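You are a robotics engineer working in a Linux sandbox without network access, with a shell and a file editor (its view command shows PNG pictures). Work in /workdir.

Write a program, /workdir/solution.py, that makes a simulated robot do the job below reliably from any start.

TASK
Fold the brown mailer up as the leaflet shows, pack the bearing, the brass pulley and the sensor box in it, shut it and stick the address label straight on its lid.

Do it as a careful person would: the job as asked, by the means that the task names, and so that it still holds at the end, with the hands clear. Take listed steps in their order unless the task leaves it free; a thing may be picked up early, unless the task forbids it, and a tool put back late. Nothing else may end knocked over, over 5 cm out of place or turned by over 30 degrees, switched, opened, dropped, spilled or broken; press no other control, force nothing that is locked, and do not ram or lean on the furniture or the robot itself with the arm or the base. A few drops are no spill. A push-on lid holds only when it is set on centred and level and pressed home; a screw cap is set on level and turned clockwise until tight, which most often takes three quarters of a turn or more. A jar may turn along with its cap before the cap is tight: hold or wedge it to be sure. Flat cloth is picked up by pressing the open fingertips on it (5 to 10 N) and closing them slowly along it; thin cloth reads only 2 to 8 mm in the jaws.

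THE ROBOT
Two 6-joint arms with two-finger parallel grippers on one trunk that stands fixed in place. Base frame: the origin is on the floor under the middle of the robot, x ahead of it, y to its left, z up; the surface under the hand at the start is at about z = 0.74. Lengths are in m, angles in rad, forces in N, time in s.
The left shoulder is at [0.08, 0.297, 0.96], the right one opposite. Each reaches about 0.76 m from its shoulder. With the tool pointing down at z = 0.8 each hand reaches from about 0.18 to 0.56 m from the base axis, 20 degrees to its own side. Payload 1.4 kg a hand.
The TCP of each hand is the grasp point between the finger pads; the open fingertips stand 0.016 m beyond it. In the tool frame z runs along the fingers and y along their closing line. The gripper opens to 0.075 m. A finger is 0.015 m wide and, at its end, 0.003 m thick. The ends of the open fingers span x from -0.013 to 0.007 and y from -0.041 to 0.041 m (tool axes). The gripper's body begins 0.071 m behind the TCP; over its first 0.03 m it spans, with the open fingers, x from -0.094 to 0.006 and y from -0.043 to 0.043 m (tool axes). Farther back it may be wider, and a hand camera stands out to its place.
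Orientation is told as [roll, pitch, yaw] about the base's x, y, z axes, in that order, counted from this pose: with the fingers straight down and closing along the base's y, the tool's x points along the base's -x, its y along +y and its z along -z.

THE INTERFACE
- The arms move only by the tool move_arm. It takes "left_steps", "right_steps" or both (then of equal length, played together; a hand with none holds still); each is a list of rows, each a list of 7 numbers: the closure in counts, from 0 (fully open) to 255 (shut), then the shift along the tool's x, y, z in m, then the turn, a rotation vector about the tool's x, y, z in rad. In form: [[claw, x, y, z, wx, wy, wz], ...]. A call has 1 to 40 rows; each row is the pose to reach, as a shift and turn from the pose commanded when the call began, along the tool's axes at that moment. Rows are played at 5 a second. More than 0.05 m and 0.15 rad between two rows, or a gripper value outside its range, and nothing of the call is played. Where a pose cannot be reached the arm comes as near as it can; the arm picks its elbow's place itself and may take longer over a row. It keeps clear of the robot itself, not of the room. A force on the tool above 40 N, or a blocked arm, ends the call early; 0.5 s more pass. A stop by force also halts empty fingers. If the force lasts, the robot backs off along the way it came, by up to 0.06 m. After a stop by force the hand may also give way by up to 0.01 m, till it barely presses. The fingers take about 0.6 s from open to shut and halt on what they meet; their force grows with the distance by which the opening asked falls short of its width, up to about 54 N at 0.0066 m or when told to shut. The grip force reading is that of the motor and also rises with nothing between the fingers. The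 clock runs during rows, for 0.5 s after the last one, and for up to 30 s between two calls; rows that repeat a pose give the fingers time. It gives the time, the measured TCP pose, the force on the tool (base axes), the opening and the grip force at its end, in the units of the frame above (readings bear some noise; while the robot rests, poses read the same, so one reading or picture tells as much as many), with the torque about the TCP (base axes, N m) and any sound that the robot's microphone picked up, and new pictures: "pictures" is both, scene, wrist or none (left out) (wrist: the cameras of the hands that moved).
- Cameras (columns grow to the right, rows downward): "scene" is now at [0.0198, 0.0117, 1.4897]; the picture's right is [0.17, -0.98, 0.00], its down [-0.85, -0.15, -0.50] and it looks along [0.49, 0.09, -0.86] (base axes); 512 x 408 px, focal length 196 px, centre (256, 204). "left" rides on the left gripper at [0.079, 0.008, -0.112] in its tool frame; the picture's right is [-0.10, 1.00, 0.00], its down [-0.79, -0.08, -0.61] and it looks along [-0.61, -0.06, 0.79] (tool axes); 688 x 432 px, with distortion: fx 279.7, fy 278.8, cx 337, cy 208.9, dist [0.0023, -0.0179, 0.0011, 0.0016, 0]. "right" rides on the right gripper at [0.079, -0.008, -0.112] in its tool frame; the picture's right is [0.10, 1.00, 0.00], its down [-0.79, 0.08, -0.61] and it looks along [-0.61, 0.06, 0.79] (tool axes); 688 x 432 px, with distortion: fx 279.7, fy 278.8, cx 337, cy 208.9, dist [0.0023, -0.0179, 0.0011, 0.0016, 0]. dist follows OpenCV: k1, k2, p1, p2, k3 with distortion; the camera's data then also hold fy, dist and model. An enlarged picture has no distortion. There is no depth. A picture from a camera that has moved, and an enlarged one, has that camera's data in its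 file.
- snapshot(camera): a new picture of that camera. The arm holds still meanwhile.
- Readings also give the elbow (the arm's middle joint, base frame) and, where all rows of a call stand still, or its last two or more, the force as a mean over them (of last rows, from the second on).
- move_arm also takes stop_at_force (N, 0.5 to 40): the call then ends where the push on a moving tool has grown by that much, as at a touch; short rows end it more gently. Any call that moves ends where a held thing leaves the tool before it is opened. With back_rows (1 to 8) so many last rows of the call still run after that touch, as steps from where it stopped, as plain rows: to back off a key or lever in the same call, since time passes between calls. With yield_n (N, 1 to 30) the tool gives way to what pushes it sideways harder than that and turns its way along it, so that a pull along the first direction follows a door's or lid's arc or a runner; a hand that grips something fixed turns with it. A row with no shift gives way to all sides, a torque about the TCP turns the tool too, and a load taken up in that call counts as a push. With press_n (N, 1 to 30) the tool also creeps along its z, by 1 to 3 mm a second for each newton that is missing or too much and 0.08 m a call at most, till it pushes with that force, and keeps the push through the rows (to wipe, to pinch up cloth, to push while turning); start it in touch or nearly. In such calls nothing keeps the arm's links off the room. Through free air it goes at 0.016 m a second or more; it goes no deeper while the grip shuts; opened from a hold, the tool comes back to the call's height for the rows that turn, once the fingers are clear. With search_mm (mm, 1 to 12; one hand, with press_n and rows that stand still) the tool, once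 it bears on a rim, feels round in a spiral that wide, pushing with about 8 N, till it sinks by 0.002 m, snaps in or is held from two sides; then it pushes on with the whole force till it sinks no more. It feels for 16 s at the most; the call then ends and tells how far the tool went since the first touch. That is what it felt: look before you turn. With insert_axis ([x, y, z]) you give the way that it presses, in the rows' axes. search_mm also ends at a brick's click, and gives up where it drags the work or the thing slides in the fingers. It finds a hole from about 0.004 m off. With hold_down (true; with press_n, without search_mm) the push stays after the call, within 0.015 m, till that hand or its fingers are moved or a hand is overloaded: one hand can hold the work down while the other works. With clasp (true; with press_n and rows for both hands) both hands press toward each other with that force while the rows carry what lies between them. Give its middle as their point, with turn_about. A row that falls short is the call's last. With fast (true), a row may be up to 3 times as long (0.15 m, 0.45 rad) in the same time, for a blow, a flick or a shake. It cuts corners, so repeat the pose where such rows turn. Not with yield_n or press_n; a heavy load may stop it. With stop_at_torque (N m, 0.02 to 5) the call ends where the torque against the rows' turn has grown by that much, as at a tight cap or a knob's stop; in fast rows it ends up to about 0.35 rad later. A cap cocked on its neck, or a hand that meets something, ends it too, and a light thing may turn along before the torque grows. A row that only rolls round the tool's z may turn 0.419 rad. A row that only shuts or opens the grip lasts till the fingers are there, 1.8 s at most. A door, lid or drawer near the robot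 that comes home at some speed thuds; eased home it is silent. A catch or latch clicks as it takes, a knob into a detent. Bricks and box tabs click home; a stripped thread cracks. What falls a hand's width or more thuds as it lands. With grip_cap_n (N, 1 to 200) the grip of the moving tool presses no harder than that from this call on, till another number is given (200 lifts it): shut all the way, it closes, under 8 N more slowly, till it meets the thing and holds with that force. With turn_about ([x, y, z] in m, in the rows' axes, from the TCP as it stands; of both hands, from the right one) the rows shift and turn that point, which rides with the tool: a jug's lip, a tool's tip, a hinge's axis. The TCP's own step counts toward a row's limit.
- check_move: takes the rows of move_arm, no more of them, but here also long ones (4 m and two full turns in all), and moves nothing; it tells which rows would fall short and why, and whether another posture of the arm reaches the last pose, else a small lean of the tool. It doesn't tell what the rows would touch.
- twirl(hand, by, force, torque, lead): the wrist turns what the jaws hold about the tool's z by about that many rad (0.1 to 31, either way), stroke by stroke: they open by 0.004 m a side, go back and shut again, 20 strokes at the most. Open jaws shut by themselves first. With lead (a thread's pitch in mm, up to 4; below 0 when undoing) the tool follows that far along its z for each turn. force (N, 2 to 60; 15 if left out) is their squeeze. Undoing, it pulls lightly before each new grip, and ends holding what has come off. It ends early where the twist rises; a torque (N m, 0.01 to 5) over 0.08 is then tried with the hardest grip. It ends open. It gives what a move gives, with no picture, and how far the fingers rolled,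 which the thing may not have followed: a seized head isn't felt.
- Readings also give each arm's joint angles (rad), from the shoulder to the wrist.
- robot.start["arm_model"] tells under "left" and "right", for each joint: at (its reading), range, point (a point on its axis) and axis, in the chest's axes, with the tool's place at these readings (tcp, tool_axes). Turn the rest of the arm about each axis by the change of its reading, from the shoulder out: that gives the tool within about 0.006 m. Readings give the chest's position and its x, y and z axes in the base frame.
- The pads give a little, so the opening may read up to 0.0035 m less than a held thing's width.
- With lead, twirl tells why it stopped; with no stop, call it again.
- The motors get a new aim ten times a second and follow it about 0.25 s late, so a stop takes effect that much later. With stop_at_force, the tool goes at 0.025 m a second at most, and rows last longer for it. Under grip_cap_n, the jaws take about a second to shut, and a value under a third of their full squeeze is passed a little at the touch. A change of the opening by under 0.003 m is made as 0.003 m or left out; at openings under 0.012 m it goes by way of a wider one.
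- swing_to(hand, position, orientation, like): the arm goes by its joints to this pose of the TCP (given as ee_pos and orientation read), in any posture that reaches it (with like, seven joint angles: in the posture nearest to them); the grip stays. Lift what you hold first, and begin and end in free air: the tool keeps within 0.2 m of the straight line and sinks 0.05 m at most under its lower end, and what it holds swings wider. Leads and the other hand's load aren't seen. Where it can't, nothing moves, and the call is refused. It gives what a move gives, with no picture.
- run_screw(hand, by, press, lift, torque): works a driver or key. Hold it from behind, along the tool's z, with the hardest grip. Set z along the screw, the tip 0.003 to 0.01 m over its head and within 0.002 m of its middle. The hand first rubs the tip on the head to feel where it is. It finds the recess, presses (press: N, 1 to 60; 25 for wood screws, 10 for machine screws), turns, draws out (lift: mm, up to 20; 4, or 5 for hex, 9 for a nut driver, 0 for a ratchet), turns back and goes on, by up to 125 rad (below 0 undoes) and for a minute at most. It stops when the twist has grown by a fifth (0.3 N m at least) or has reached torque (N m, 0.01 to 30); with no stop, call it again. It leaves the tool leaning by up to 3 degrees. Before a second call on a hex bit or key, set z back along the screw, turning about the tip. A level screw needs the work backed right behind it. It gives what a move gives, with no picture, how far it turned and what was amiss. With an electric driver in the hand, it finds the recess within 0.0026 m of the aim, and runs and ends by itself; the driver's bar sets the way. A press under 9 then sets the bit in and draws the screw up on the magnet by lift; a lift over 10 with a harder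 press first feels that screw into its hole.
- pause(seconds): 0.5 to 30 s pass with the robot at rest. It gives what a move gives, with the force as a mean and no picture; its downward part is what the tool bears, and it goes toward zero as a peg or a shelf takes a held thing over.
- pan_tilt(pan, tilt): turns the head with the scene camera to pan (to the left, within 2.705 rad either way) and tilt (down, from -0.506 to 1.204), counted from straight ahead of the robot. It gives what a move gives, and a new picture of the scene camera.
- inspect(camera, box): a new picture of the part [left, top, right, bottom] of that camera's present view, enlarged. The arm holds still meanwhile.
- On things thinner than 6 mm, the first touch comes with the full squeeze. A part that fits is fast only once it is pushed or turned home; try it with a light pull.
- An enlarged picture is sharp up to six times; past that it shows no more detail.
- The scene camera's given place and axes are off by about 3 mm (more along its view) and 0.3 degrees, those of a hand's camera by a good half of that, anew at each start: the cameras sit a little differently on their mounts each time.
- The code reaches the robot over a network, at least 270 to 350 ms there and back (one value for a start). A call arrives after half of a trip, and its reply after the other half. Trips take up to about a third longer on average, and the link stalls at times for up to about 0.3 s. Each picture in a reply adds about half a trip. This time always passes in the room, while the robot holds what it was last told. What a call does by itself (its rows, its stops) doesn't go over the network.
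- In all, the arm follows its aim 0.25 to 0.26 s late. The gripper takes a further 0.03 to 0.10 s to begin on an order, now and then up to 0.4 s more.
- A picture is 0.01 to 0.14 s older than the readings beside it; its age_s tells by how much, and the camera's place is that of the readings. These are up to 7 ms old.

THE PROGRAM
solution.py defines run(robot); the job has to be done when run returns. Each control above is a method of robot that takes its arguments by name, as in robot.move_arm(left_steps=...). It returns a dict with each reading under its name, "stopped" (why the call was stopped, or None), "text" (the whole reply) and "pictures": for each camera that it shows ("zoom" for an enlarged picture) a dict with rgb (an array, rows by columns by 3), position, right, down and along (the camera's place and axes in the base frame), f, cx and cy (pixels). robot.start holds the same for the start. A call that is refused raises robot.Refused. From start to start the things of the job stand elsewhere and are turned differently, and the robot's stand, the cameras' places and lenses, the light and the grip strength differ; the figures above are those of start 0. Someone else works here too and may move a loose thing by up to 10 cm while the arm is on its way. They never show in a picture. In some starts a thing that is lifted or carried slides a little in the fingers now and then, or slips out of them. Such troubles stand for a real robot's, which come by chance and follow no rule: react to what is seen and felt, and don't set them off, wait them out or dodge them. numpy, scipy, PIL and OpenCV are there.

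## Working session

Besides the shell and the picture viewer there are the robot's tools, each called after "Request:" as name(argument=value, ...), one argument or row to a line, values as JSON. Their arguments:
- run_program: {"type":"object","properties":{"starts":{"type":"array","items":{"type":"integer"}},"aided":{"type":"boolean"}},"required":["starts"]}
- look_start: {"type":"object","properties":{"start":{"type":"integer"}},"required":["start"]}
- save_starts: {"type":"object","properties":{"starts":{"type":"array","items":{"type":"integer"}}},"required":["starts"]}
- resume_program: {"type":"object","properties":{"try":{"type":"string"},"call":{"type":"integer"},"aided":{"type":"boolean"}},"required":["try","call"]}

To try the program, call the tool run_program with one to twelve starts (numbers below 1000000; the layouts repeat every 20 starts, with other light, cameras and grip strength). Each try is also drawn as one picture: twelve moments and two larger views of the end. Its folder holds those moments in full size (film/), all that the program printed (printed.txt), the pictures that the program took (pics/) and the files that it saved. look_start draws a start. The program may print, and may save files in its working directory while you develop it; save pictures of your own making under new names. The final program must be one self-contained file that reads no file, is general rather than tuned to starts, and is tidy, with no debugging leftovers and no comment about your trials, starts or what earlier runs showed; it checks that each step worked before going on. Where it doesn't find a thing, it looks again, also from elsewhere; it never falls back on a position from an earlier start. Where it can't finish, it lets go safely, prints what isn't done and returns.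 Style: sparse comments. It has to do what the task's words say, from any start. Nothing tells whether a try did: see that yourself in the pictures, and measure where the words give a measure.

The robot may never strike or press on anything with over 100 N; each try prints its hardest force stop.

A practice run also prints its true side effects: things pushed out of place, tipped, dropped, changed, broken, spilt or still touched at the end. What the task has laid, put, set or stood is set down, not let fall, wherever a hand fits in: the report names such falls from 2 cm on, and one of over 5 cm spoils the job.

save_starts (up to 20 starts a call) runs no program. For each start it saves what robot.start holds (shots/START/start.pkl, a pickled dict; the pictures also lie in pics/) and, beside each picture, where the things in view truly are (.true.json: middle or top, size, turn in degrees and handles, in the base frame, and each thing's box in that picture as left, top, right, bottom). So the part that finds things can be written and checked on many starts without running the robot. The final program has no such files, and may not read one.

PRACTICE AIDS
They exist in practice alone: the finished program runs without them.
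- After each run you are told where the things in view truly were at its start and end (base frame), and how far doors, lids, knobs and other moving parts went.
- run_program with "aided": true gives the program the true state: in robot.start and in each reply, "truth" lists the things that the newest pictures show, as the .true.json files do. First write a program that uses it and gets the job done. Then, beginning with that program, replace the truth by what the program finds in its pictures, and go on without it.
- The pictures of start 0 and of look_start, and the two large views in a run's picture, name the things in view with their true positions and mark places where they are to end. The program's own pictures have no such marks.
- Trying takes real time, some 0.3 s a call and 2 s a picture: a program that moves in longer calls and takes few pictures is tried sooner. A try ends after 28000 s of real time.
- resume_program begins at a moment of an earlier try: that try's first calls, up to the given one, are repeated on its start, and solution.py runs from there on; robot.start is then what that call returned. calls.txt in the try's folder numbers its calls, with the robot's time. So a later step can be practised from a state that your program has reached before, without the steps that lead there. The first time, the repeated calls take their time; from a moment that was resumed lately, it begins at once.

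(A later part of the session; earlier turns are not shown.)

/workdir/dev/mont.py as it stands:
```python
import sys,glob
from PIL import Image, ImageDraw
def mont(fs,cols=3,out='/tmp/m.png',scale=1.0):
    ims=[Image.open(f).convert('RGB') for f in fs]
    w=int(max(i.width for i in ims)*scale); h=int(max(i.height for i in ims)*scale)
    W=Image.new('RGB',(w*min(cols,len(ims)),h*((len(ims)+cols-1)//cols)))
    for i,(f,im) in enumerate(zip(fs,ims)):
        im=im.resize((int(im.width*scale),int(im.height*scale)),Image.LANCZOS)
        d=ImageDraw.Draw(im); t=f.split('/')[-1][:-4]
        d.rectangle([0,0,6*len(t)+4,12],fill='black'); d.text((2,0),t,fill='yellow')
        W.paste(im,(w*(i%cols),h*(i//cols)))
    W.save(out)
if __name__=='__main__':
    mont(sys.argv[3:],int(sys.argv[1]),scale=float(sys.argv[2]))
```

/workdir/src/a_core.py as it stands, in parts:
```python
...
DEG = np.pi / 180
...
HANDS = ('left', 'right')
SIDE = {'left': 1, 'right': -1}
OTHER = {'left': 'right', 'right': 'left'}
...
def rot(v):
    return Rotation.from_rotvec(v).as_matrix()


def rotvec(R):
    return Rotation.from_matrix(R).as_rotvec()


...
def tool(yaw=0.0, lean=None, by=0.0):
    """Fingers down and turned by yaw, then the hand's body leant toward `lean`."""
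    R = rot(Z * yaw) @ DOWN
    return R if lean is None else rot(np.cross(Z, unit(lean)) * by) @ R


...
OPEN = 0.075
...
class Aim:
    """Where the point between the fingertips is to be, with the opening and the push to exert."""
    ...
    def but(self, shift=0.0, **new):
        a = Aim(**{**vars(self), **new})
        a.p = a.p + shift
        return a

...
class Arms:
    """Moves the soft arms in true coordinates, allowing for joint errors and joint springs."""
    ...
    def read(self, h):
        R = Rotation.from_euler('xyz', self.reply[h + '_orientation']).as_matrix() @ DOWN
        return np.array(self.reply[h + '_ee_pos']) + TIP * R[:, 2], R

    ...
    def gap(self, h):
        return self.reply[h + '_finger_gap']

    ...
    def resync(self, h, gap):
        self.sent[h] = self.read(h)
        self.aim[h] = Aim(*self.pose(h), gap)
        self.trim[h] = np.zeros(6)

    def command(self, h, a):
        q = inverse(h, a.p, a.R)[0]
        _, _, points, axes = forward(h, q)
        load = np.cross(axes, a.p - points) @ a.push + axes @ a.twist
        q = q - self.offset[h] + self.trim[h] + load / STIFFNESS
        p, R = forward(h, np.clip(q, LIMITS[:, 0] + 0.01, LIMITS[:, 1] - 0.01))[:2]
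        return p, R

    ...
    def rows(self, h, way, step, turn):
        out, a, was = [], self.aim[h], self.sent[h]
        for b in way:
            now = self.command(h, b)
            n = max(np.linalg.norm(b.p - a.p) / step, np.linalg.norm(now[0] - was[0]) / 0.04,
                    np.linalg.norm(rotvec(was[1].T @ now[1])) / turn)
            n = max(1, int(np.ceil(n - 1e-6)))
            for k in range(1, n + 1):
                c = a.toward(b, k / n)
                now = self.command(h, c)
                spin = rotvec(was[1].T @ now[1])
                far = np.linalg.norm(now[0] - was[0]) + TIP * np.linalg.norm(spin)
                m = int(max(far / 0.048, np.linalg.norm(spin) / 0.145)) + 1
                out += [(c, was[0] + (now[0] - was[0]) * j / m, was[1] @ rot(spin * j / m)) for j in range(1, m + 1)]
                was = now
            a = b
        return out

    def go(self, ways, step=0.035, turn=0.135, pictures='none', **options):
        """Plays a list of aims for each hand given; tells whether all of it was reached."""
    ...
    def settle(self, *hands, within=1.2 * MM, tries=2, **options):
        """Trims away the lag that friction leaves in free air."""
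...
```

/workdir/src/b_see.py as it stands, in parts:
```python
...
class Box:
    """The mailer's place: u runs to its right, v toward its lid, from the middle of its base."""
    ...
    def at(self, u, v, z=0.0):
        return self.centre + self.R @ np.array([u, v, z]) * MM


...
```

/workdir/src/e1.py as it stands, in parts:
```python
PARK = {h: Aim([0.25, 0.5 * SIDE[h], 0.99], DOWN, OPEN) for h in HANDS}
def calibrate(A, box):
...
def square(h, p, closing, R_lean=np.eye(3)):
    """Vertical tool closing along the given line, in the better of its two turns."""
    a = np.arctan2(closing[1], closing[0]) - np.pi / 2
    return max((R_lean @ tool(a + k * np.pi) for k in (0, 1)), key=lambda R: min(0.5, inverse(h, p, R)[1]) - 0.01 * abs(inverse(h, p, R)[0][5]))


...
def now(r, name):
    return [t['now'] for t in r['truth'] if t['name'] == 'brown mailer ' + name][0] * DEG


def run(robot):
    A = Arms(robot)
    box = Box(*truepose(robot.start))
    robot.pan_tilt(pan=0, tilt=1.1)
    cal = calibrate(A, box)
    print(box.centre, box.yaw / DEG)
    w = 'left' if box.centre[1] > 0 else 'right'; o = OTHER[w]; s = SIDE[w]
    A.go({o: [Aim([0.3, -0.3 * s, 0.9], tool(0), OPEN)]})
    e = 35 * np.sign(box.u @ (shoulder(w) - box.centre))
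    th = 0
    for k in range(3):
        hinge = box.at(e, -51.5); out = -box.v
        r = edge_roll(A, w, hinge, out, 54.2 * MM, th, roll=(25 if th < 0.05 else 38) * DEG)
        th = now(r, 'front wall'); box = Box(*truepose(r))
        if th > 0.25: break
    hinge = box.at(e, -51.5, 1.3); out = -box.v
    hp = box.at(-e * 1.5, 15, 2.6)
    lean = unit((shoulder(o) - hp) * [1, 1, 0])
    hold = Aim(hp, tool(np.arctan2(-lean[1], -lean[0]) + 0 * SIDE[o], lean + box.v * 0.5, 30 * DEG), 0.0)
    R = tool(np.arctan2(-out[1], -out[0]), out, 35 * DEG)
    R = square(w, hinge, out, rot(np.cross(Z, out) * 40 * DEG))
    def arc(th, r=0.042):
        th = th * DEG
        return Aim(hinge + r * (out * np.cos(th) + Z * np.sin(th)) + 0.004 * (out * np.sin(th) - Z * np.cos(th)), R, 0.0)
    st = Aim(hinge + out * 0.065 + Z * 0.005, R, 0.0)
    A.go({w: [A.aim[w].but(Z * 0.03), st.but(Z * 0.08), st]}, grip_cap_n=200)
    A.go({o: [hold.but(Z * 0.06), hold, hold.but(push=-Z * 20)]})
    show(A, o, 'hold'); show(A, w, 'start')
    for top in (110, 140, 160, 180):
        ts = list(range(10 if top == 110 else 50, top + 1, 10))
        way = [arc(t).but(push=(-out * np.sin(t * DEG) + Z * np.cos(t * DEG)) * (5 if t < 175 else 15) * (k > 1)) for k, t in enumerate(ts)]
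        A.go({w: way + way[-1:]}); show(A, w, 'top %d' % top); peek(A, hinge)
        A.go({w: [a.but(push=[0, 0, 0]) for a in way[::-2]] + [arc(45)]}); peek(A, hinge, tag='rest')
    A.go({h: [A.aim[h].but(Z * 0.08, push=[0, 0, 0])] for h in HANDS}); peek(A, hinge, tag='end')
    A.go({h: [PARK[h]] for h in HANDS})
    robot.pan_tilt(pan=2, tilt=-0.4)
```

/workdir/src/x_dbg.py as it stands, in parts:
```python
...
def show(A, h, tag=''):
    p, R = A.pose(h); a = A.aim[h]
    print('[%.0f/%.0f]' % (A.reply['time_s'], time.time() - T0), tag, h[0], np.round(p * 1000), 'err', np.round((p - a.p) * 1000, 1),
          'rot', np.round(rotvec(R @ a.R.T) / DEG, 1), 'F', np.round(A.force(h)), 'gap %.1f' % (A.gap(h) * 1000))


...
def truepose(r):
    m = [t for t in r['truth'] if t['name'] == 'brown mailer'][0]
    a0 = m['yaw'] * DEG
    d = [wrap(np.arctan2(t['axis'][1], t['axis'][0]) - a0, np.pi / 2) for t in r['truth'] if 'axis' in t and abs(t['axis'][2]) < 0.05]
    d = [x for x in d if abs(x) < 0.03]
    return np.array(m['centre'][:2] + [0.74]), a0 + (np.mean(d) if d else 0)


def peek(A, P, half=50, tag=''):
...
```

Request:
run_program(
  starts=[6,4],
  aided=true,
)

```text
start 6: the program ran to its end; ended at 71 s after 45 calls; force stops 0; side effects: none; picture: runs/016_start6/film.png
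truly, at the start (base frame, m): brown mailer middle [0.325, -0.153, 0.741], turned -30.0 degrees; bearing middle [0.208, 0.188, 0.749], turned -131.0 degrees; brown mailer inside top [0.327, -0.15, 0.743], turned -30.0 degrees; brass pulley middle [0.488, 0.132, 0.753], turned 132.0 degrees; sensor box middle [0.344, 0.209, 0.753], turned -94.0 degrees; address label middle [0.289, -0.435, 0.815], turned -121.0 degrees; brown mailer left lid wing middle [0.32, 0.029, 0.741], turned to 0.0 degrees (shut 90.0, open 0.0); brown mailer front wall middle [0.286, -0.221, 0.741], turned to 0.0 degrees (shut 90.0, open 0.0); brown mailer left outer wall middle [0.226, -0.095, 0.741], turned to -0.0 degrees (shut 90.0, open 0.0); brown mailer back wall middle [0.365, -0.086, 0.741], turned to -0.0 degrees (shut 90.0, open 0.0); brown mailer left back ear middle [0.271, -0.033, 0.741], turned to 0.0 degrees (shut 90.0, open 0.0); brown mailer left front ear middle [0.194, -0.165, 0.741], turned to -0.0 degrees (shut 90.0, open 0.0); brown mailer left wall top middle [0.2, -0.08, 0.741], turned to -0.0 degrees (shut 90.0, open 0.0); brown mailer left inner wall middle [0.175, -0.066, 0.741], turned to -0.0 degrees (shut 90.0, open 0.0); brown mailer right outer wall middle [0.424, -0.212, 0.741], turned to -0.0 degrees (shut 90.0, open 0.0); brown mailer right front ear middle [0.379, -0.274, 0.741], turned to -0.0 degrees (shut 90.0, open 0.0)
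truly, at the end (base frame, m): brown mailer middle [0.32, -0.141, 0.742], turned -31.0 degrees; brown mailer inside top [0.322, -0.138, 0.743], turned -31.0 degrees; brass pulley middle [0.488, 0.132, 0.753], turned 132.0 degrees; sensor box middle [0.344, 0.209, 0.753], turned -94.0 degrees; address label middle [0.289, -0.435, 0.815], turned -121.0 degrees; label feeder middle [0.327, -0.457, 0.777], turned -121.0 degrees; brown mailer right front ear middle [0.374, -0.26, 0.752], turned to 0.0 degrees (shut 90.0, open 0.0); brown mailer front wall middle [0.281, -0.206, 0.753], turned to 25.5 degrees (shut 90.0, open 0.0); brown mailer right wall top middle [0.444, -0.216, 0.742], turned to -0.0 degrees (shut 90.0, open 0.0); brown mailer right outer wall middle [0.418, -0.2, 0.742], turned to 0.1 degrees (shut 90.0, open 0.0); brown mailer right inner wall middle [0.469, -0.23, 0.742], turned to -0.0 degrees (shut 90.0, open 0.0)
truly, parts that move: brown mailer left lid wing turns from 90 (shut) to 0 (open) degrees: 0 at the start, 0 to 0 on the way, 0 at the end; brown mailer front wall turns from 90 (shut) to 0 (open) degrees: 0 at the start, 0 to 57.8 on the way, 25.5 at the end; brown mailer left outer wall turns from 90 (shut) to 0 (open) degrees: -0 at the start, -0 to 0.6 on the way, 0.6 at the end; brown mailer back wall turns from 90 (shut) to 0 (open) degrees: -0 at the start, -0 to 0.2 on the way, -0 at the end; brown mailer left back ear turns from 90 (shut) to 0 (open) degrees: 0 at the start, 0 to 0 on the way, 0 at the end; brown mailer left front ear turns from 90 (shut) to 0 (open) degrees: -0 at the start, -0 to -0 on the way, 0 at the end; brown mailer left wall top turns from 90 (shut) to 0 (open) degrees: -0 at the start, -0 to -0 on the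 way, -0 at the end; brown mailer left inner wall turns from 90 (shut) to 0 (open) degrees: -0 at the start, -0 to -0 on the way, -0 at the end

start 4: the program ran to its end; ended at 101 s after 54 calls; force stops 0; side effects: none; picture: runs/016_start4/film.png
truly, at the start (base frame, m): brown mailer middle [0.414, 0.144, 0.741], turned -146.0 degrees; bearing middle [0.24, 0.222, 0.749], turned 39.0 degrees; brown mailer inside top [0.416, 0.141, 0.743], turned -146.0 degrees; brass pulley middle [0.338, 0.364, 0.753], turned -146.0 degrees; sensor box middle [0.463, 0.383, 0.753], turned -165.0 degrees; address label middle [0.395, -0.251, 0.815], turned -87.0 degrees; brown mailer right inner wall middle [0.27, 0.046, 0.741], turned to -0.0 degrees (shut 90.0, open 0.0); brown mailer right wall top middle [0.294, 0.063, 0.741], turned to -0.0 degrees (shut 90.0, open 0.0); brown mailer right back ear middle [0.368, 0.021, 0.741], turned to 0.0 degrees (shut 90.0, open 0.0); brown mailer right outer wall middle [0.319, 0.08, 0.741], turned to -0.0 degrees (shut 90.0, open 0.0); brown mailer right lid wing middle [0.422, -0.038, 0.741], turned to 0.0 degrees (shut 90.0, open 0.0); brown mailer right front ear middle [0.282, 0.147, 0.741], turned to -0.0 degrees (shut 90.0, open 0.0); brown mailer front wall middle [0.37, 0.209, 0.741], turned to 0.0 degrees (shut 90.0, open 0.0); brown mailer left front ear middle [0.459, 0.268, 0.741], turned to -0.0 degrees (shut 90.0, open 0.0); brown mailer back wall middle [0.458, 0.08, 0.741], turned to -0.0 degrees (shut 90.0, open 0.0); brown mailer lid middle [0.501, 0.017, 0.741], turned to -0.0 degrees (shut 90.0, open 0.0)
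truly, at the end (base frame, m): brown mailer middle [0.436, 0.121, 0.742], turned -139.0 degrees; bearing middle [0.24, 0.222, 0.749], turned 39.0 degrees; brown mailer inside top [0.438, 0.118, 0.743], turned -139.0 degrees; sensor box middle [0.463, 0.383, 0.753], turned -165.0 degrees; address label middle [0.395, -0.251, 0.815], turned -87.0 degrees; label feeder middle [0.439, -0.249, 0.777], turned -87.0 degrees; brown mailer left front ear middle [0.469, 0.247, 0.754], turned to 0.0 degrees (shut 90.0, open 0.0); brown mailer front wall middle [0.387, 0.177, 0.754], turned to 29.1 degrees (shut 90.0, open 0.0)
truly, parts that move: brown mailer right inner wall turns from 90 (shut) to 0 (open) degrees: -0 at the start, -0 to -0 on the way, -0 at the end; brown mailer right wall top turns from 90 (shut) to 0 (open) degrees: -0 at the start, -0 to -0 on the way, -0 at the end; brown mailer right back ear turns from 90 (shut) to 0 (open) degrees: 0 at the start, 0 to 0.1 on the way, 0.1 at the end; brown mailer right outer wall turns from 90 (shut) to 0 (open) degrees: -0 at the start, -0 to 1.1 on the way, 0.4 at the end; brown mailer right lid wing turns from 90 (shut) to 0 (open) degrees: 0 at the start, 0 to 0 on the way, 0 at the end; brown mailer right front ear turns from 90 (shut) to 0 (open) degrees: -0 at the start, -0 to 0.2 on the way, 0.2 at the end; brown mailer front wall turns from 90 (shut) to 0 (open) degrees: 0 at the start, 0 to 59.1 on the way, 29.1 at the end; brown mailer left front ear turns from 90 (shut) to 0 (open) degrees: -0 at the start, -0 to -0 on the way, 0 at the end
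```

```bash
cd /workdir; for s in 6 4; do cut -c1-170 runs/016_start$s/log.txt | sed -e 's/ [a-z]*=0//g' | tail -n +5; done
```

```text
left True [-0.16 -0.26  0.32  0.07  0.54 -2.07] [-0.  0. -0.]
right True [-0.55 -4.35  5.45 -5.48  1.66  5.04] [0.3 1.1 0.1]
[ 0.325 -0.153  0.74 ] -30.173520029644333
[18/33] over r [ 257. -198.  749.] err [-0.6  0.3 -0.7] rot [0.2 0.  0.1] F [-0.  0.  1.] gap 75.0
[20/35] down r [ 256. -201.  743.] err [-1.8 -2.5  1.6] rot [-0.5  0.1 -0. ] F [-2. -3. 16.] gap 74.8
[21/39] closed r [ 257. -199.  743.] err [-2.3 -2.1  1.7] rot [ 0.   0.3 -0.1] F [-0. -2. 11.] gap 67.4
margin 0.7196074562945647
[23/43] rolled, expect 32 gap 68 r [ 265. -195.  762.] err [ 3.6 -1.6  5.2] rot [-0.1 -0.4  0. ] F [-0. -2. 24.] gap 56.8
     fw=9 | [0.325, -0.154, 0.741] yaw -30.0 tilt 0
    free fw=9 | [0.325, -0.154, 0.742] yaw -30.0 tilt 0
[31/59] over r [ 257. -199.  749.] err [-0.7 -0.1 -0.5] rot [0.1 0.2 0.3] F [ 4. -0. -2.] gap 75.0
[32/61] down r [ 256. -201.  743.] err [-1.7 -2.7  1.6] rot [-0.4  0.3  0.4] F [-1. -3. 15.] gap 74.8
[34/65] closed r [ 257. -200.  743.] err [-1.7 -3.2  1.8] rot [-0.1  0.5  0.3] F [-1. -3. 12.] gap 65.8
margin 0.518632503308881
[36/70] rolled, expect 58 gap 63 r [ 268. -192.  771.] err [ 4.4 -3.8  8.6] rot [-0.3 -0.3  1. ] F [ 2. -2. 24.] gap 55.2
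     fw=51 low=1 | [0.327, -0.15, 0.741] yaw -31.0 tilt 0
    free fw=26 low=1 | [0.326, -0.15, 0.742] yaw -31.0 tilt 0
!! None ["rightn: row 12 (row 12: the arm would meet the robot's body; short by 0.007 m and 0.122 rad)"]
[47/92] hold l [ 377. -156.  742.] err [-1.9  7.4 -0.7] rot [1.4 0.4 0.3] F [-1.  2. 22.] gap 0.0
[47/92] start r [ 238. -228.  827.] err [ 0.  -0.4 -0.1] rot [ 0.1  0.1 -0.2] F [ 1. -0. -0.] gap 0.0
!! None ["rightn: row 2 (row 2: the arm would meet the robot's body; short by 0.004 m and 0.0 rad)"]
[48/95] top 110 r [ 245. -219.  776.] err [0. 0. 0.] rot [0. 0. 0.] F [0. 1. 2.] gap 0.0
     fw=26 | [0.326, -0.15, 0.741] yaw -31.0 tilt 0
!! None ["rightn: row 1 (row 1: the arm would meet the robot's body; short by 0.01 m and 0.0 rad)"]
    rest fw=26 low=1 | [0.326, -0.15, 0.741] yaw -31.0 tilt 0
!! None ["rightn: row 1 (row 1: the arm would meet the robot's body; short by 0.011 m and 0.017 rad)"]
[52/103] top 140 r [ 255. -200.  779.] err [0. 0. 0.] rot [0. 0. 0.] F [-1.  0.  1.] gap 0.0
     fw=26 low=1 | [0.326, -0.15, 0.741] yaw -31.0 tilt 0
!! None ["rightn: row 1 (row 1: the arm would meet the robot's body; short by 0.03 m and 0.017 rad)"]
    rest fw=26 low=1 | [0.326, -0.15, 0.741] yaw -31.0 tilt 0
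!! None ["rightn: row 1 (row 1: the arm would meet the robot's body; short by 0.011 m and 0.017 rad)"]
[55/111] top 160 r [ 255. -200.  779.] err [0. 0. 0.] rot [0. 0. 0.] F [-0. -0. -0.] gap 0.0
     fw=26 low=1 | [0.326, -0.15, 0.741] yaw -31.0 tilt 0
!! None ["rightn: row 1 (row 1: the arm would meet the robot's body; short by 0.037 m and 0.017 rad)"]
    rest fw=26 low=1 | [0.326, -0.15, 0.741] yaw -31.0 tilt 0
!! None ["rightn: row 1 (row 1: the arm would meet the robot's body; short by 0.011 m and 0.017 rad)"]
[58/119] top 180 r [ 255. -200.  779.] err [0. 0. 0.] rot [0. 0. 0.] F [ 1. -1.  0.] gap 0.0
     fw=26 low=1 | [0.326, -0.15, 0.741] yaw -31.0 tilt 0
!! None ["rightn: row 1 (row 1: the arm would meet the robot's body; short by 0.029 m and 0.0 rad)"]
    rest fw=26 low=1 | [0.326, -0.15, 0.741] yaw -31.0 tilt 0
    end fw=26 | [0.32, -0.141, 0.742] yaw -31.0 tilt 0
left True [ 0.57 -1.73  1.73 -1.07  2.04 -1.6 ] [ 0.6 -0.3  0.2]
right True [-0.37 -0.68  0.63  0.67  0.17  1.74] [-1.2 -0.1 -0.2]
[0.414 0.144 0.74 ] -145.99250758026773
[20/36] over l [344. 185. 748.] err [-0.2  0.2 -0.9] rot [0.  0.2 0.2] F [ 0.  0. -0.] gap 75.0
[22/38] down l [342. 189. 743.] err [-1.7  3.5  1.9] rot [0.5 0.2 0.2] F [-1.  2. 14.] gap 74.7
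[23/42] closed l [342. 187. 743.] err [-3.2  4.2  2. ] rot [0.  0.4 0.1] F [-2.  2. 11.] gap 64.0
margin 0.5743806539163361
[25/47] rolled, expect 32 gap 68 l [347. 183. 759.] err [-1.   3.8  1.7] rot [-0.2  0.3  0.4] F [-2.  2. 19.] gap 55.0
     fw=3 | [0.414, 0.144, 0.741] yaw -146.0 tilt 0
    free fw=3 | [0.414, 0.144, 0.742] yaw -146.0 tilt 0
[33/62] over l [345. 185. 748.] err [ 0.8  0.3 -1.2] rot [ 0.1 -0.1 -0.1] F [ 3. -0. -1.] gap 75.0
[34/64] down l [344. 187. 743.] err [-0.5  2.   2.1] rot [ 0.5  0.1 -0.2] F [-1.  2. 13.] gap 74.7
[36/68] closed l [344. 187. 744.] err [-1.6  3.5  2.3] rot [0.3 0.6 0. ] F [-2.  3. 11.] gap 64.0
margin 0.5763675528351828
[38/74] rolled, expect 35 gap 67 l [348. 183. 759.] err [-0.1  3.6  2.1] rot [0.4 0.1 0.1] F [ 0.  1. 20.] gap 56.0
     fw=8 | [0.415, 0.143, 0.741] yaw -146.0 tilt 0
    free fw=8 | [0.415, 0.143, 0.742] yaw -146.0 tilt 0
[44/87] over l [344. 183. 749.] err [-0.6 -0.1 -0.2] rot [ 0.1 -0.   0.1] F [0. 0. 1.] gap 75.0
[46/89] down l [342. 185. 743.] err [-2.5  2.3  2. ] rot [0.3 0.2 0.2] F [ 1. -0. 15.] gap 75.0
[47/94] closed l [342. 183. 744.] err [-3.7  2.3  2.4] rot [ 0.2  0.5 -0.2] F [-1.  1. 12.] gap 68.5
margin 0.3184712083165826
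[50/100] rolled, expect 56 gap 63 l [349. 175. 766.] err [-2.2  2.1  3.8] rot [-0.4  0.9  0.4] F [-2.  1. 19.] gap 55.3
     fw=47 row=1 | [0.419, 0.138, 0.741] yaw -145.0 tilt 0
    free fw=25 row=1 | [0.419, 0.138, 0.742] yaw -145.0 tilt 0
!! stopped in row 22 (right hand): the arm was blocked (hand on something outside); the commanded pose is now the measured one []
[62/123] hold r [469. 152. 752.] err [0. 0. 0.] rot [0. 0. 0.] F [-2. -4.  4.] gap 0.0
[62/123] start l [323. 214. 746.] err [-1.2  0.2 -0.1] rot [-0.   0.  -0.1] F [-1.  0. -1.] gap 0.0
[66/132] top 110 l [358. 152. 778.] err [-9.4  0.  -4. ] rot [-0.1  1.8 -0.4] F [-4.  3.  0.] gap 0.0
     fw=59 bw=4 low=1 row=1 | [0.432, 0.123, 0.746] yaw -138.0 tilt 4
    rest fw=29 low=1 | [0.434, 0.125, 0.742] yaw -139.0 tilt 0
[72/146] top 140 l [377. 137. 768.] err [-0.9  1.1 -3.4] rot [ 0.6 -0.2 -0. ] F [-1.  0.  0.] gap 0.0
     fw=29 low=1 | [0.434, 0.125, 0.742] yaw -139.0 tilt 0
    rest fw=29 low=1 | [0.434, 0.125, 0.742] yaw -139.0 tilt 0
[79/158] top 160 l [374. 136. 747.] err [ -8.9   7.5 -12.6] rot [2.1 1.9 0.5] F [-2.  1.  2.] gap 0.0
     fw=29 low=1 | [0.434, 0.125, 0.742] yaw -139.0 tilt 0
    rest fw=29 low=1 | [0.434, 0.125, 0.742] yaw -139.0 tilt 0
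[86/172] top 180 l [372. 137. 743.] err [-12.6  11.   -2.4] rot [1.1 2.3 0.5] F [-4.  5. 24.] gap 0.0
     fw=29 low=1 | [0.434, 0.124, 0.741] yaw -139.0 tilt 0
    rest fw=29 | [0.436, 0.121, 0.742] yaw -139.0 tilt 0
    end fw=29 | [0.436, 0.121, 0.742] yaw -139.0 tilt 0
```

```bash
cd /workdir; ls runs/016_start4/film runs/016_start4/pics | tr '\n' ' '; sed -n 28,40p runs/016_start4/calls.txt; python3 dev/mont.py 3 1.0 $(ls runs/016_start4/pics/*zoom.png | sed -n '5,10p')
```

```text
runs/016_start4/film: 00_0s.png 01_8s.png 02_14s.png 03_25s.png 04_36s.png 05_47s.png 06_52s.png 07_68s.png 08_82s.png 09_92s.png 10_98s.png 11_101s.png  runs/016_start4/pics: 000_left.json 000_left.png 000_right.json 000_right.png 000_scene.json 000_scene.png 001_scene.json 001_scene.png 002_left.json 002_left.png 002_right.json 002_right.png 003_left.json 003_left.png 003_right.json 003_right.png 005_left.json 005_left.png 005_right.json 005_right.png 015_scene.json 015_scene.png 016_zoom.json 016_zoom.png 018_zoom.json 018_zoom.png 027_zoom.json 027_zoom.png 029_zoom.json 029_zoom.png 037_zoom.json 037_zoom.png 039_zoom.json 039_zoom.png 045_zoom.json 045_zoom.png 048_zoom.json 048_zoom.png 050_zoom.json 050_zoom.png 053_zoom.json 053_zoom.png 055_zoom.json 055_zoom.png 058_zoom.json 058_zoom.png 060_zoom.json 060_zoom.png 063_zoom.json 063_zoom.png 066_zoom.json 066_zoom.png 069_scene.json 069_scene.png 28 47.2 s move_arm
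29 49.5 s move_arm
30 50.0 s inspect
31 52.0 s move_arm
32 52.4 s inspect
33 56.3 s move_arm
34 62.2 s move_arm
35 65.6 s move_arm
36 65.9 s inspect
37 68.4 s move_arm
38 68.8 s inspect
39 72.0 s move_arm
40 72.4 s inspect
```

View /tmp/m.png

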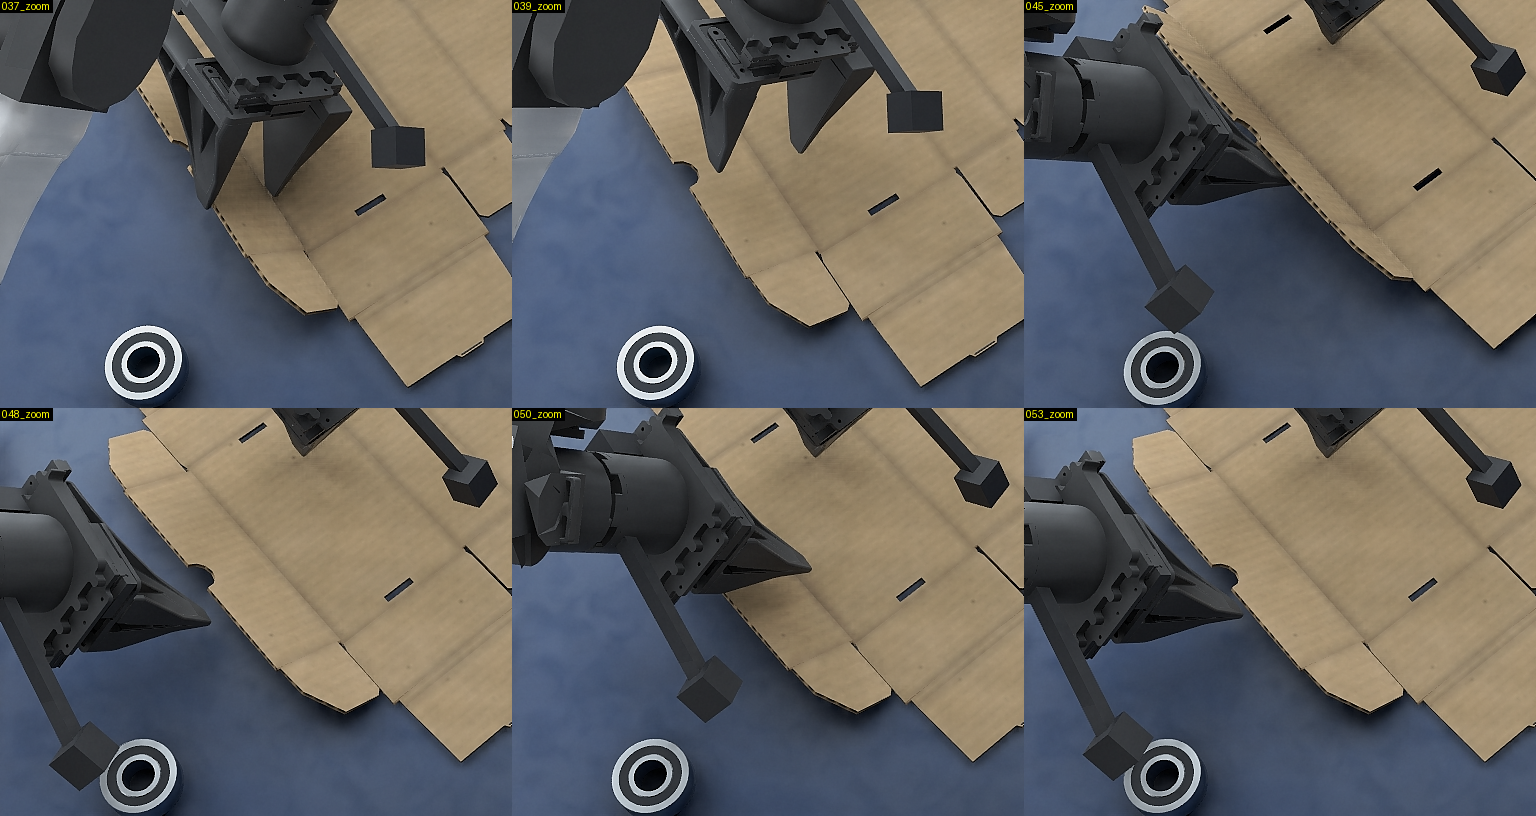

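```bash
cd /workdir; python3 - <<'E'
s=open('src/a_core.py').read()
s=s.replace("""                    np.linalg.norm(rotvec(was[1].T @ now[1])) / turn)
""","""                    np.linalg.norm(rotvec(was[1].T @ now[1])) / turn, np.linalg.norm(b.push - a.push) / 5)
""")
open('src/a_core.py','w').write(s)
s=open('src/e1.py').read()
i=s.index('def run(robot)'); j=s.index("    hinge = box.at(e, -51.5, 1.3)")
s=s[:i]+'''def run(robot):
    A = Arms(robot)
    import os; print(os.getcwd(), os.path.exists('/workdir/runs/016_start4/log.txt'))
    A.offset = {'left': np.array([0.57, -1.73, 1.73, -1.07, 2.04, -1.6]) * DEG, 'right': np.array([-0.37, -0.68, 0.63, 0.67, 0.17, 1.74]) * DEG}
    for h in HANDS: A.resync(h, A.gap(h))
    box = Box(*truepose(robot.start))
    w = 'left'; o = OTHER[w]; s = SIDE[w]; e = 35
'''+s[j:]
s=s.replace("hp = box.at(-e * 1.5, 15, 2.6)","hp = box.at(-25, 15, 2.6)").replace("    A.go({h: [PARK[h]] for h in HANDS})\n    robot.pan_tilt(pan=2, tilt=-0.4)\n","")
s=s.replace("R = square(w, hinge, out, rot(np.cross(Z, out) * 40 * DEG))","R = square(w, hinge, out, rot(np.cross(Z, out) * 45 * DEG))")
open('src/e2.py','w').write(s)
E
cat src/a_core.py src/b_see.py src/x_dbg.py src/e2.py > solution.py
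```

```text
(no output)
```

Request:
resume_program(
  try="016_start4",
  call=32,
  aided=true,
)

```text
start 4: the program ran to its end; ended at 94 s after 21 calls; force stops 0; side effects: none; picture: runs/017_start4/film.png
truly, at the start (base frame, m): brown mailer middle [0.414, 0.144, 0.741], turned -146.0 degrees; bearing middle [0.24, 0.222, 0.749], turned 39.0 degrees; brown mailer inside top [0.416, 0.141, 0.743], turned -146.0 degrees; brass pulley middle [0.338, 0.364, 0.753], turned -146.0 degrees; sensor box middle [0.463, 0.383, 0.753], turned -165.0 degrees; address label middle [0.395, -0.251, 0.815], turned -87.0 degrees; brown mailer right inner wall middle [0.27, 0.046, 0.741], turned to -0.0 degrees (shut 90.0, open 0.0); brown mailer right wall top middle [0.294, 0.063, 0.741], turned to -0.0 degrees (shut 90.0, open 0.0); brown mailer right back ear middle [0.368, 0.021, 0.741], turned to 0.0 degrees (shut 90.0, open 0.0); brown mailer right outer wall middle [0.319, 0.08, 0.741], turned to -0.0 degrees (shut 90.0, open 0.0); brown mailer right lid wing middle [0.422, -0.038, 0.741], turned to 0.0 degrees (shut 90.0, open 0.0); brown mailer right front ear middle [0.282, 0.147, 0.741], turned to -0.0 degrees (shut 90.0, open 0.0); brown mailer front wall middle [0.37, 0.209, 0.741], turned to 0.0 degrees (shut 90.0, open 0.0); brown mailer left front ear middle [0.459, 0.268, 0.741], turned to -0.0 degrees (shut 90.0, open 0.0); brown mailer back wall middle [0.458, 0.08, 0.741], turned to -0.0 degrees (shut 90.0, open 0.0); brown mailer lid middle [0.501, 0.017, 0.741], turned to -0.0 degrees (shut 90.0, open 0.0)
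truly, at the end (base frame, m): brown mailer middle [0.433, 0.126, 0.742], turned -139.0 degrees; bearing middle [0.24, 0.222, 0.749], turned 39.0 degrees; brown mailer inside top [0.436, 0.123, 0.743], turned -139.0 degrees; brass pulley middle [0.338, 0.364, 0.753], turned -146.0 degrees; sensor box middle [0.463, 0.383, 0.753], turned -165.0 degrees; address label middle [0.395, -0.251, 0.815], turned -87.0 degrees; brown mailer front wall middle [0.385, 0.183, 0.754], turned to 28.1 degrees (shut 90.0, open 0.0); brown mailer back wall middle [0.484, 0.067, 0.742], turned to -0.0 degrees (shut 90.0, open 0.0); brown mailer left outer wall middle [0.52, 0.202, 0.742], turned to 0.4 degrees (shut 90.0, open 0.0); brown mailer right front ear middle [0.304, 0.112, 0.753], turned to 0.2 degrees (shut 90.0, open 0.0); brown mailer left front ear middle [0.466, 0.252, 0.753], turned to 0.0 degrees (shut 90.0, open 0.0); brown mailer left back ear middle [0.565, 0.139, 0.742], turned to 0.1 degrees (shut 90.0, open 0.0); brown mailer right outer wall middle [0.346, 0.051, 0.742], turned to 0.5 degrees (shut 90.0, open 0.0); brown mailer right back ear middle [0.402, -0.002, 0.742], turned to 0.0 degrees (shut 90.0, open 0.0); brown mailer left wall top middle [0.543, 0.221, 0.742], turned to -0.2 degrees (shut 90.0, open 0.0); brown mailer lid middle [0.534, 0.009, 0.742], turned to 0.2 degrees (shut 90.0, open 0.0)
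truly, parts that move: brown mailer right inner wall turns from 90 (shut) to 0 (open) degrees: -0 at the start, -0 to -0 on the way, -0 at the end; brown mailer right wall top turns from 90 (shut) to 0 (open) degrees: -0 at the start, -0 to -0 on the way, -0 at the end; brown mailer right back ear turns from 90 (shut) to 0 (open) degrees: 0 at the start, 0 to 0 on the way, 0 at the end; brown mailer right outer wall turns from 90 (shut) to 0 (open) degrees: -0 at the start, -0 to 1.1 on the way, 0.5 at the end; brown mailer right lid wing turns from 90 (shut) to 0 (open) degrees: 0 at the start, 0 to 0 on the way, 0 at the end; brown mailer right front ear turns from 90 (shut) to 0 (open) degrees: -0 at the start, -0 to 0.2 on the way, 0.2 at the end; brown mailer front wall turns from 90 (shut) to 0 (open) degrees: 0 at the start, 0 to 56.2 on the way, 28.1 at the end; brown mailer left front ear turns from 90 (shut) to 0 (open) degrees: -0 at the start, -0 to -0 on the way, 0 at the end
```

```bash
cd /workdir; d=$(ls -d runs/* | tail -1); echo $d; cut -c1-170 $d/log.txt | sed -e 's/ [a-z]*=0//g'
```

```text
runs/017_start4
/workdir/runs/017_start4 True
!! stopped in row 20 (right hand): the arm was blocked (hand on something outside); the commanded pose is now the measured one []
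[62/100] hold r [447. 141. 753.] err [0. 0. 0.] rot [0. 0. 0.] F [1. 2. 1.] gap 0.0
[62/100] start l [325. 211. 749.] err [ 1.4 -2.3  2.4] rot [ 0.  -0.4  0.2] F [-1. -0. -0.] gap 0.0
[65/109] top 110 l [357. 152. 777.] err [-9.8  0.1 -5.5] rot [1.  1.9 0.2] F [-3.  2. -1.] gap 0.0
     fw=56 bw=5 low=1 row=1 | [0.43, 0.125, 0.746] yaw -137.0 tilt 5
    rest fw=28 low=1 lid=1 | [0.432, 0.129, 0.742] yaw -139.0 tilt 0
[73/125] top 140 l [379. 134. 771.] err [ 1.4 -1.6 -0.1] rot [ 1.  -0.5  0.2] F [0. 1. 0.] gap 0.0
     fw=28 low=1 | [0.432, 0.129, 0.742] yaw -139.0 tilt 0
    rest fw=28 low=1 lid=1 | [0.432, 0.129, 0.742] yaw -139.0 tilt 0
[80/136] top 160 l [377. 134. 749.] err [ -6.1   5.  -10.6] rot [2.4 1.8 0.7] F [-3.  1.  2.] gap 0.0
     fw=28 low=1 | [0.432, 0.129, 0.742] yaw -139.0 tilt 0
    rest fw=28 low=1 lid=1 | [0.432, 0.129, 0.741] yaw -139.0 tilt 0
[87/152] top 180 l [375. 133. 743.] err [-9.7  7.6 -2.2] rot [1.4 2.2 0.9] F [-4.  6. 21.] gap 0.0
     fw=28 | [0.433, 0.128, 0.741] yaw -139.0 tilt 0
    rest fw=28 | [0.433, 0.126, 0.742] yaw -139.0 tilt 0
    end fw=28 | [0.433, 0.126, 0.742] yaw -139.0 tilt 0
```

```bash
cd /workdir; python3 - <<'E'
s=open('src/e1.py').read()
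i=s.index('def run(robot)')
s=s[:i]+'''def run(robot):
    A = Arms(robot)
    box = Box(*truepose(robot.start))
    robot.pan_tilt(pan=0, tilt=1.1)
    cal = calibrate(A, box)
    h = 'right'
    A.go({'left': [Aim([0.3, 0.3, 0.9], tool(0), OPEN)]})
    p = box.at(10, 20, 2.6); R = tool(40 * DEG)
    a = Aim(p, R, OPEN)
    A.go({h: [a.but(Z * 0.05), a.but(Z * 0.006)]}); A.settle(h)
    A.go({h: [a.but(push=-Z * 20)] * 2}); show(A, h, 'press')
    for cap in (3, 5, 7, 10, 14, 20):
        A.go({h: [a.but(push=-Z * 20, gap=0.0)] * 5}, grip_cap_n=cap); print(cap, A.gap(h), A.reply[h + '_gripper_force'], A.reply['time_s'])
        if A.gap(h) < 0.03: break
    A.go({h: [a.but(gap=A.gap(h)), a.but(Z * 0.006, gap=A.gap(h))] + [a.but(Z * 0.006)] * 3}, grip_cap_n=200)
    for f in (6, 16):
        A.go({h: [a.but(push=-Z * f)] * 2}); show(A, h, 'press %d' % f); peek(A, p)
        for d in (-0.06, 0.0):
            A.go({h: [a.but(Y * d, push=-Z * f)]}, step=0.012); show(A, h, 'drag'); print('   ', A.reply[h + '_moment']); peek(A, p)
        for y in (80, 40):
            A.go({h: [a.but(R=tool(y * DEG), push=-Z * f)]}); show(A, h, 'turn'); print('   ', A.reply[h + '_moment']); peek(A, p)
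        A.go({h: [a.but(Z * 0.006)]})
    for lean in (0, 30):
        a = Aim(p, tool(40 * DEG, -Y - X * 0.5, lean * DEG), 0.0)
        A.go({h: [a.but(Z * 0.02), a.but(Z * 0.005), a]})
        for f in (10, 15, 20, 25, 30):
            ok = A.go({h: [a.but(push=-Z * f)] * 4}); show(A, h, 'lean %d f %d' % (lean, f))
            print('    cmd off', np.round((A.command(h, a.but(push=-Z * f))[0] - A.command(h, a)[0]) * 1000), np.round(np.linalg.norm(rotvec(A.command(h, a.but(push=-Z * f))[1] @ A.command(h, a)[1].T)), 2))
            if not ok: break
        A.go({h: [a, a.but(Z * 0.02)]})
    A.go({h: [PARK[h]] for h in HANDS})
    A.go({'left': [Aim([0.3, 0.3, 0.9], tool(0), OPEN)]})
    for name, R in (('v', tool(0)), ('v90', tool(90 * DEG)), ('v-60', tool(-60 * DEG)), ('p20', tool(0, -X, 20 * DEG)), ('p35', tool(0, -X, 35 * DEG)), ('y90 p35', tool(-90 * DEG, -X, 35 * DEG)), ('y90 p50', tool(-90 * DEG, -X, 50 * DEG))):
        for y in (0.0, 0.15):
            a = Aim([0.42, y, 0.85], R, OPEN)
            A.go({'left': [a]})
            p0, R0 = A.sent['left']
            rows = [[0] + (R0.T @ np.array([-0.01 * k, 0, -0.1])).tolist() + [0, 0, 0] for k in range(0, 28)]
            t = robot.check_move(left_steps=rows)['text']
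            i = t.find('row')
            print(name, y, t[i:i + 150].replace('\\n', ' '))
    robot.pan_tilt(pan=2, tilt=-0.4)
'''
open('src/e3.py','w').write(s)
E
cat src/a_core.py src/b_see.py src/x_dbg.py src/e3.py > solution.py
```

```text
(no output)
```

Request:
run_program(
  starts=[1],
  aided=true,
)

```text
start 1: the program ran to its end; ended at 146 s after 84 calls; force stops 0; side effects: none; picture: runs/018_start1/film.png
truly, at the start (base frame, m): brown mailer middle [0.371, -0.027, 0.741], turned -99.0 degrees; bearing middle [0.399, 0.262, 0.749], turned -117.0 degrees; brown mailer inside top [0.375, -0.028, 0.743], turned -99.0 degrees; brass pulley middle [0.486, 0.278, 0.753], turned -111.0 degrees; sensor box middle [0.547, 0.114, 0.753], turned 149.0 degrees; address label middle [0.46, -0.329, 0.815], turned -91.0 degrees; brown mailer right front ear middle [0.278, -0.121, 0.741], turned to -0.0 degrees (shut 90.0, open 0.0); brown mailer right outer wall middle [0.353, -0.141, 0.741], turned to -0.0 degrees (shut 90.0, open 0.0); brown mailer right wall top middle [0.348, -0.17, 0.741], turned to -0.0 degrees (shut 90.0, open 0.0); brown mailer front wall middle [0.294, -0.015, 0.741], turned to 0.0 degrees (shut 90.0, open 0.0); brown mailer right inner wall middle [0.343, -0.199, 0.741], turned to -0.0 degrees (shut 90.0, open 0.0); brown mailer right back ear middle [0.43, -0.145, 0.741], turned to 0.0 degrees (shut 90.0, open 0.0); brown mailer left front ear middle [0.313, 0.091, 0.741], turned to -0.0 degrees (shut 90.0, open 0.0); brown mailer back wall middle [0.448, -0.04, 0.741], turned to -0.0 degrees (shut 90.0, open 0.0); brown mailer left inner wall middle [0.399, 0.144, 0.741], turned to -0.0 degrees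 (shut 90.0, open 0.0); brown mailer left wall top middle [0.394, 0.116, 0.741], turned to -0.0 degrees (shut 90.0, open 0.0)
truly, at the end (base frame, m): brown mailer middle [0.374, -0.048, 0.742], turned -99.0 degrees; bearing middle [0.399, 0.262, 0.749], turned -117.0 degrees; brown mailer inside top [0.378, -0.049, 0.743], turned -99.0 degrees; brass pulley middle [0.486, 0.278, 0.753], turned -111.0 degrees; sensor box middle [0.547, 0.114, 0.753], turned 149.0 degrees; brown mailer left inner wall middle [0.401, 0.124, 0.742], turned to -0.0 degrees (shut 90.0, open 0.0); brown mailer left wall top middle [0.397, 0.095, 0.742], turned to -0.0 degrees (shut 90.0, open 0.0); brown mailer left outer wall middle [0.392, 0.066, 0.742], turned to 0.0 degrees (shut 90.0, open 0.0); brown mailer left back ear middle [0.466, 0.046, 0.742], turned to 0.0 degrees (shut 90.0, open 0.0); brown mailer left front ear middle [0.315, 0.07, 0.742], turned to 0.0 degrees (shut 90.0, open 0.0); brown mailer left lid wing middle [0.542, 0.022, 0.742], turned to 0.1 degrees (shut 90.0, open 0.0); brown mailer back wall middle [0.451, -0.06, 0.741], turned to 0.0 degrees (shut 90.0, open 0.0); brown mailer front wall middle [0.297, -0.036, 0.742], turned to 0.1 degrees (shut 90.0, open 0.0); brown mailer lid middle [0.526, -0.073, 0.742], turned to 0.0 degrees (shut 90.0, open 0.0); brown mailer tuck flap middle [0.598, -0.084, 0.742], turned to -0.0 degrees (shut 90.0, open 0.0); brown mailer right outer wall middle [0.355, -0.162, 0.742], turned to 0.2 degrees (shut 90.0, open 0.0)
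truly, parts that move: brown mailer right front ear turns from 90 (shut) to 0 (open) degrees: -0 at the start, -0 to -0 on the way, 0 at the end; brown mailer right outer wall turns from 90 (shut) to 0 (open) degrees: -0 at the start, -0 to 0.2 on the way, 0.2 at the end; brown mailer right wall top turns from 90 (shut) to 0 (open) degrees: -0 at the start, -0 to -0 on the way, -0 at the end; brown mailer front wall turns from 90 (shut) to 0 (open) degrees: 0 at the start, 0 to 0.1 on the way, 0.1 at the end; brown mailer right inner wall turns from 90 (shut) to 0 (open) degrees: -0 at the start, -0 to -0 on the way, -0 at the end; brown mailer right back ear turns from 90 (shut) to 0 (open) degrees: 0 at the start, 0 to 0.1 on the way, 0.1 at the end; brown mailer left front ear turns from 90 (shut) to 0 (open) degrees: -0 at the start, -0 to -0 on the way, 0 at the end; brown mailer back wall turns from 90 (shut) to 0 (open) degrees: -0 at the start, -0 to 0.1 on the way, 0 at the end
```

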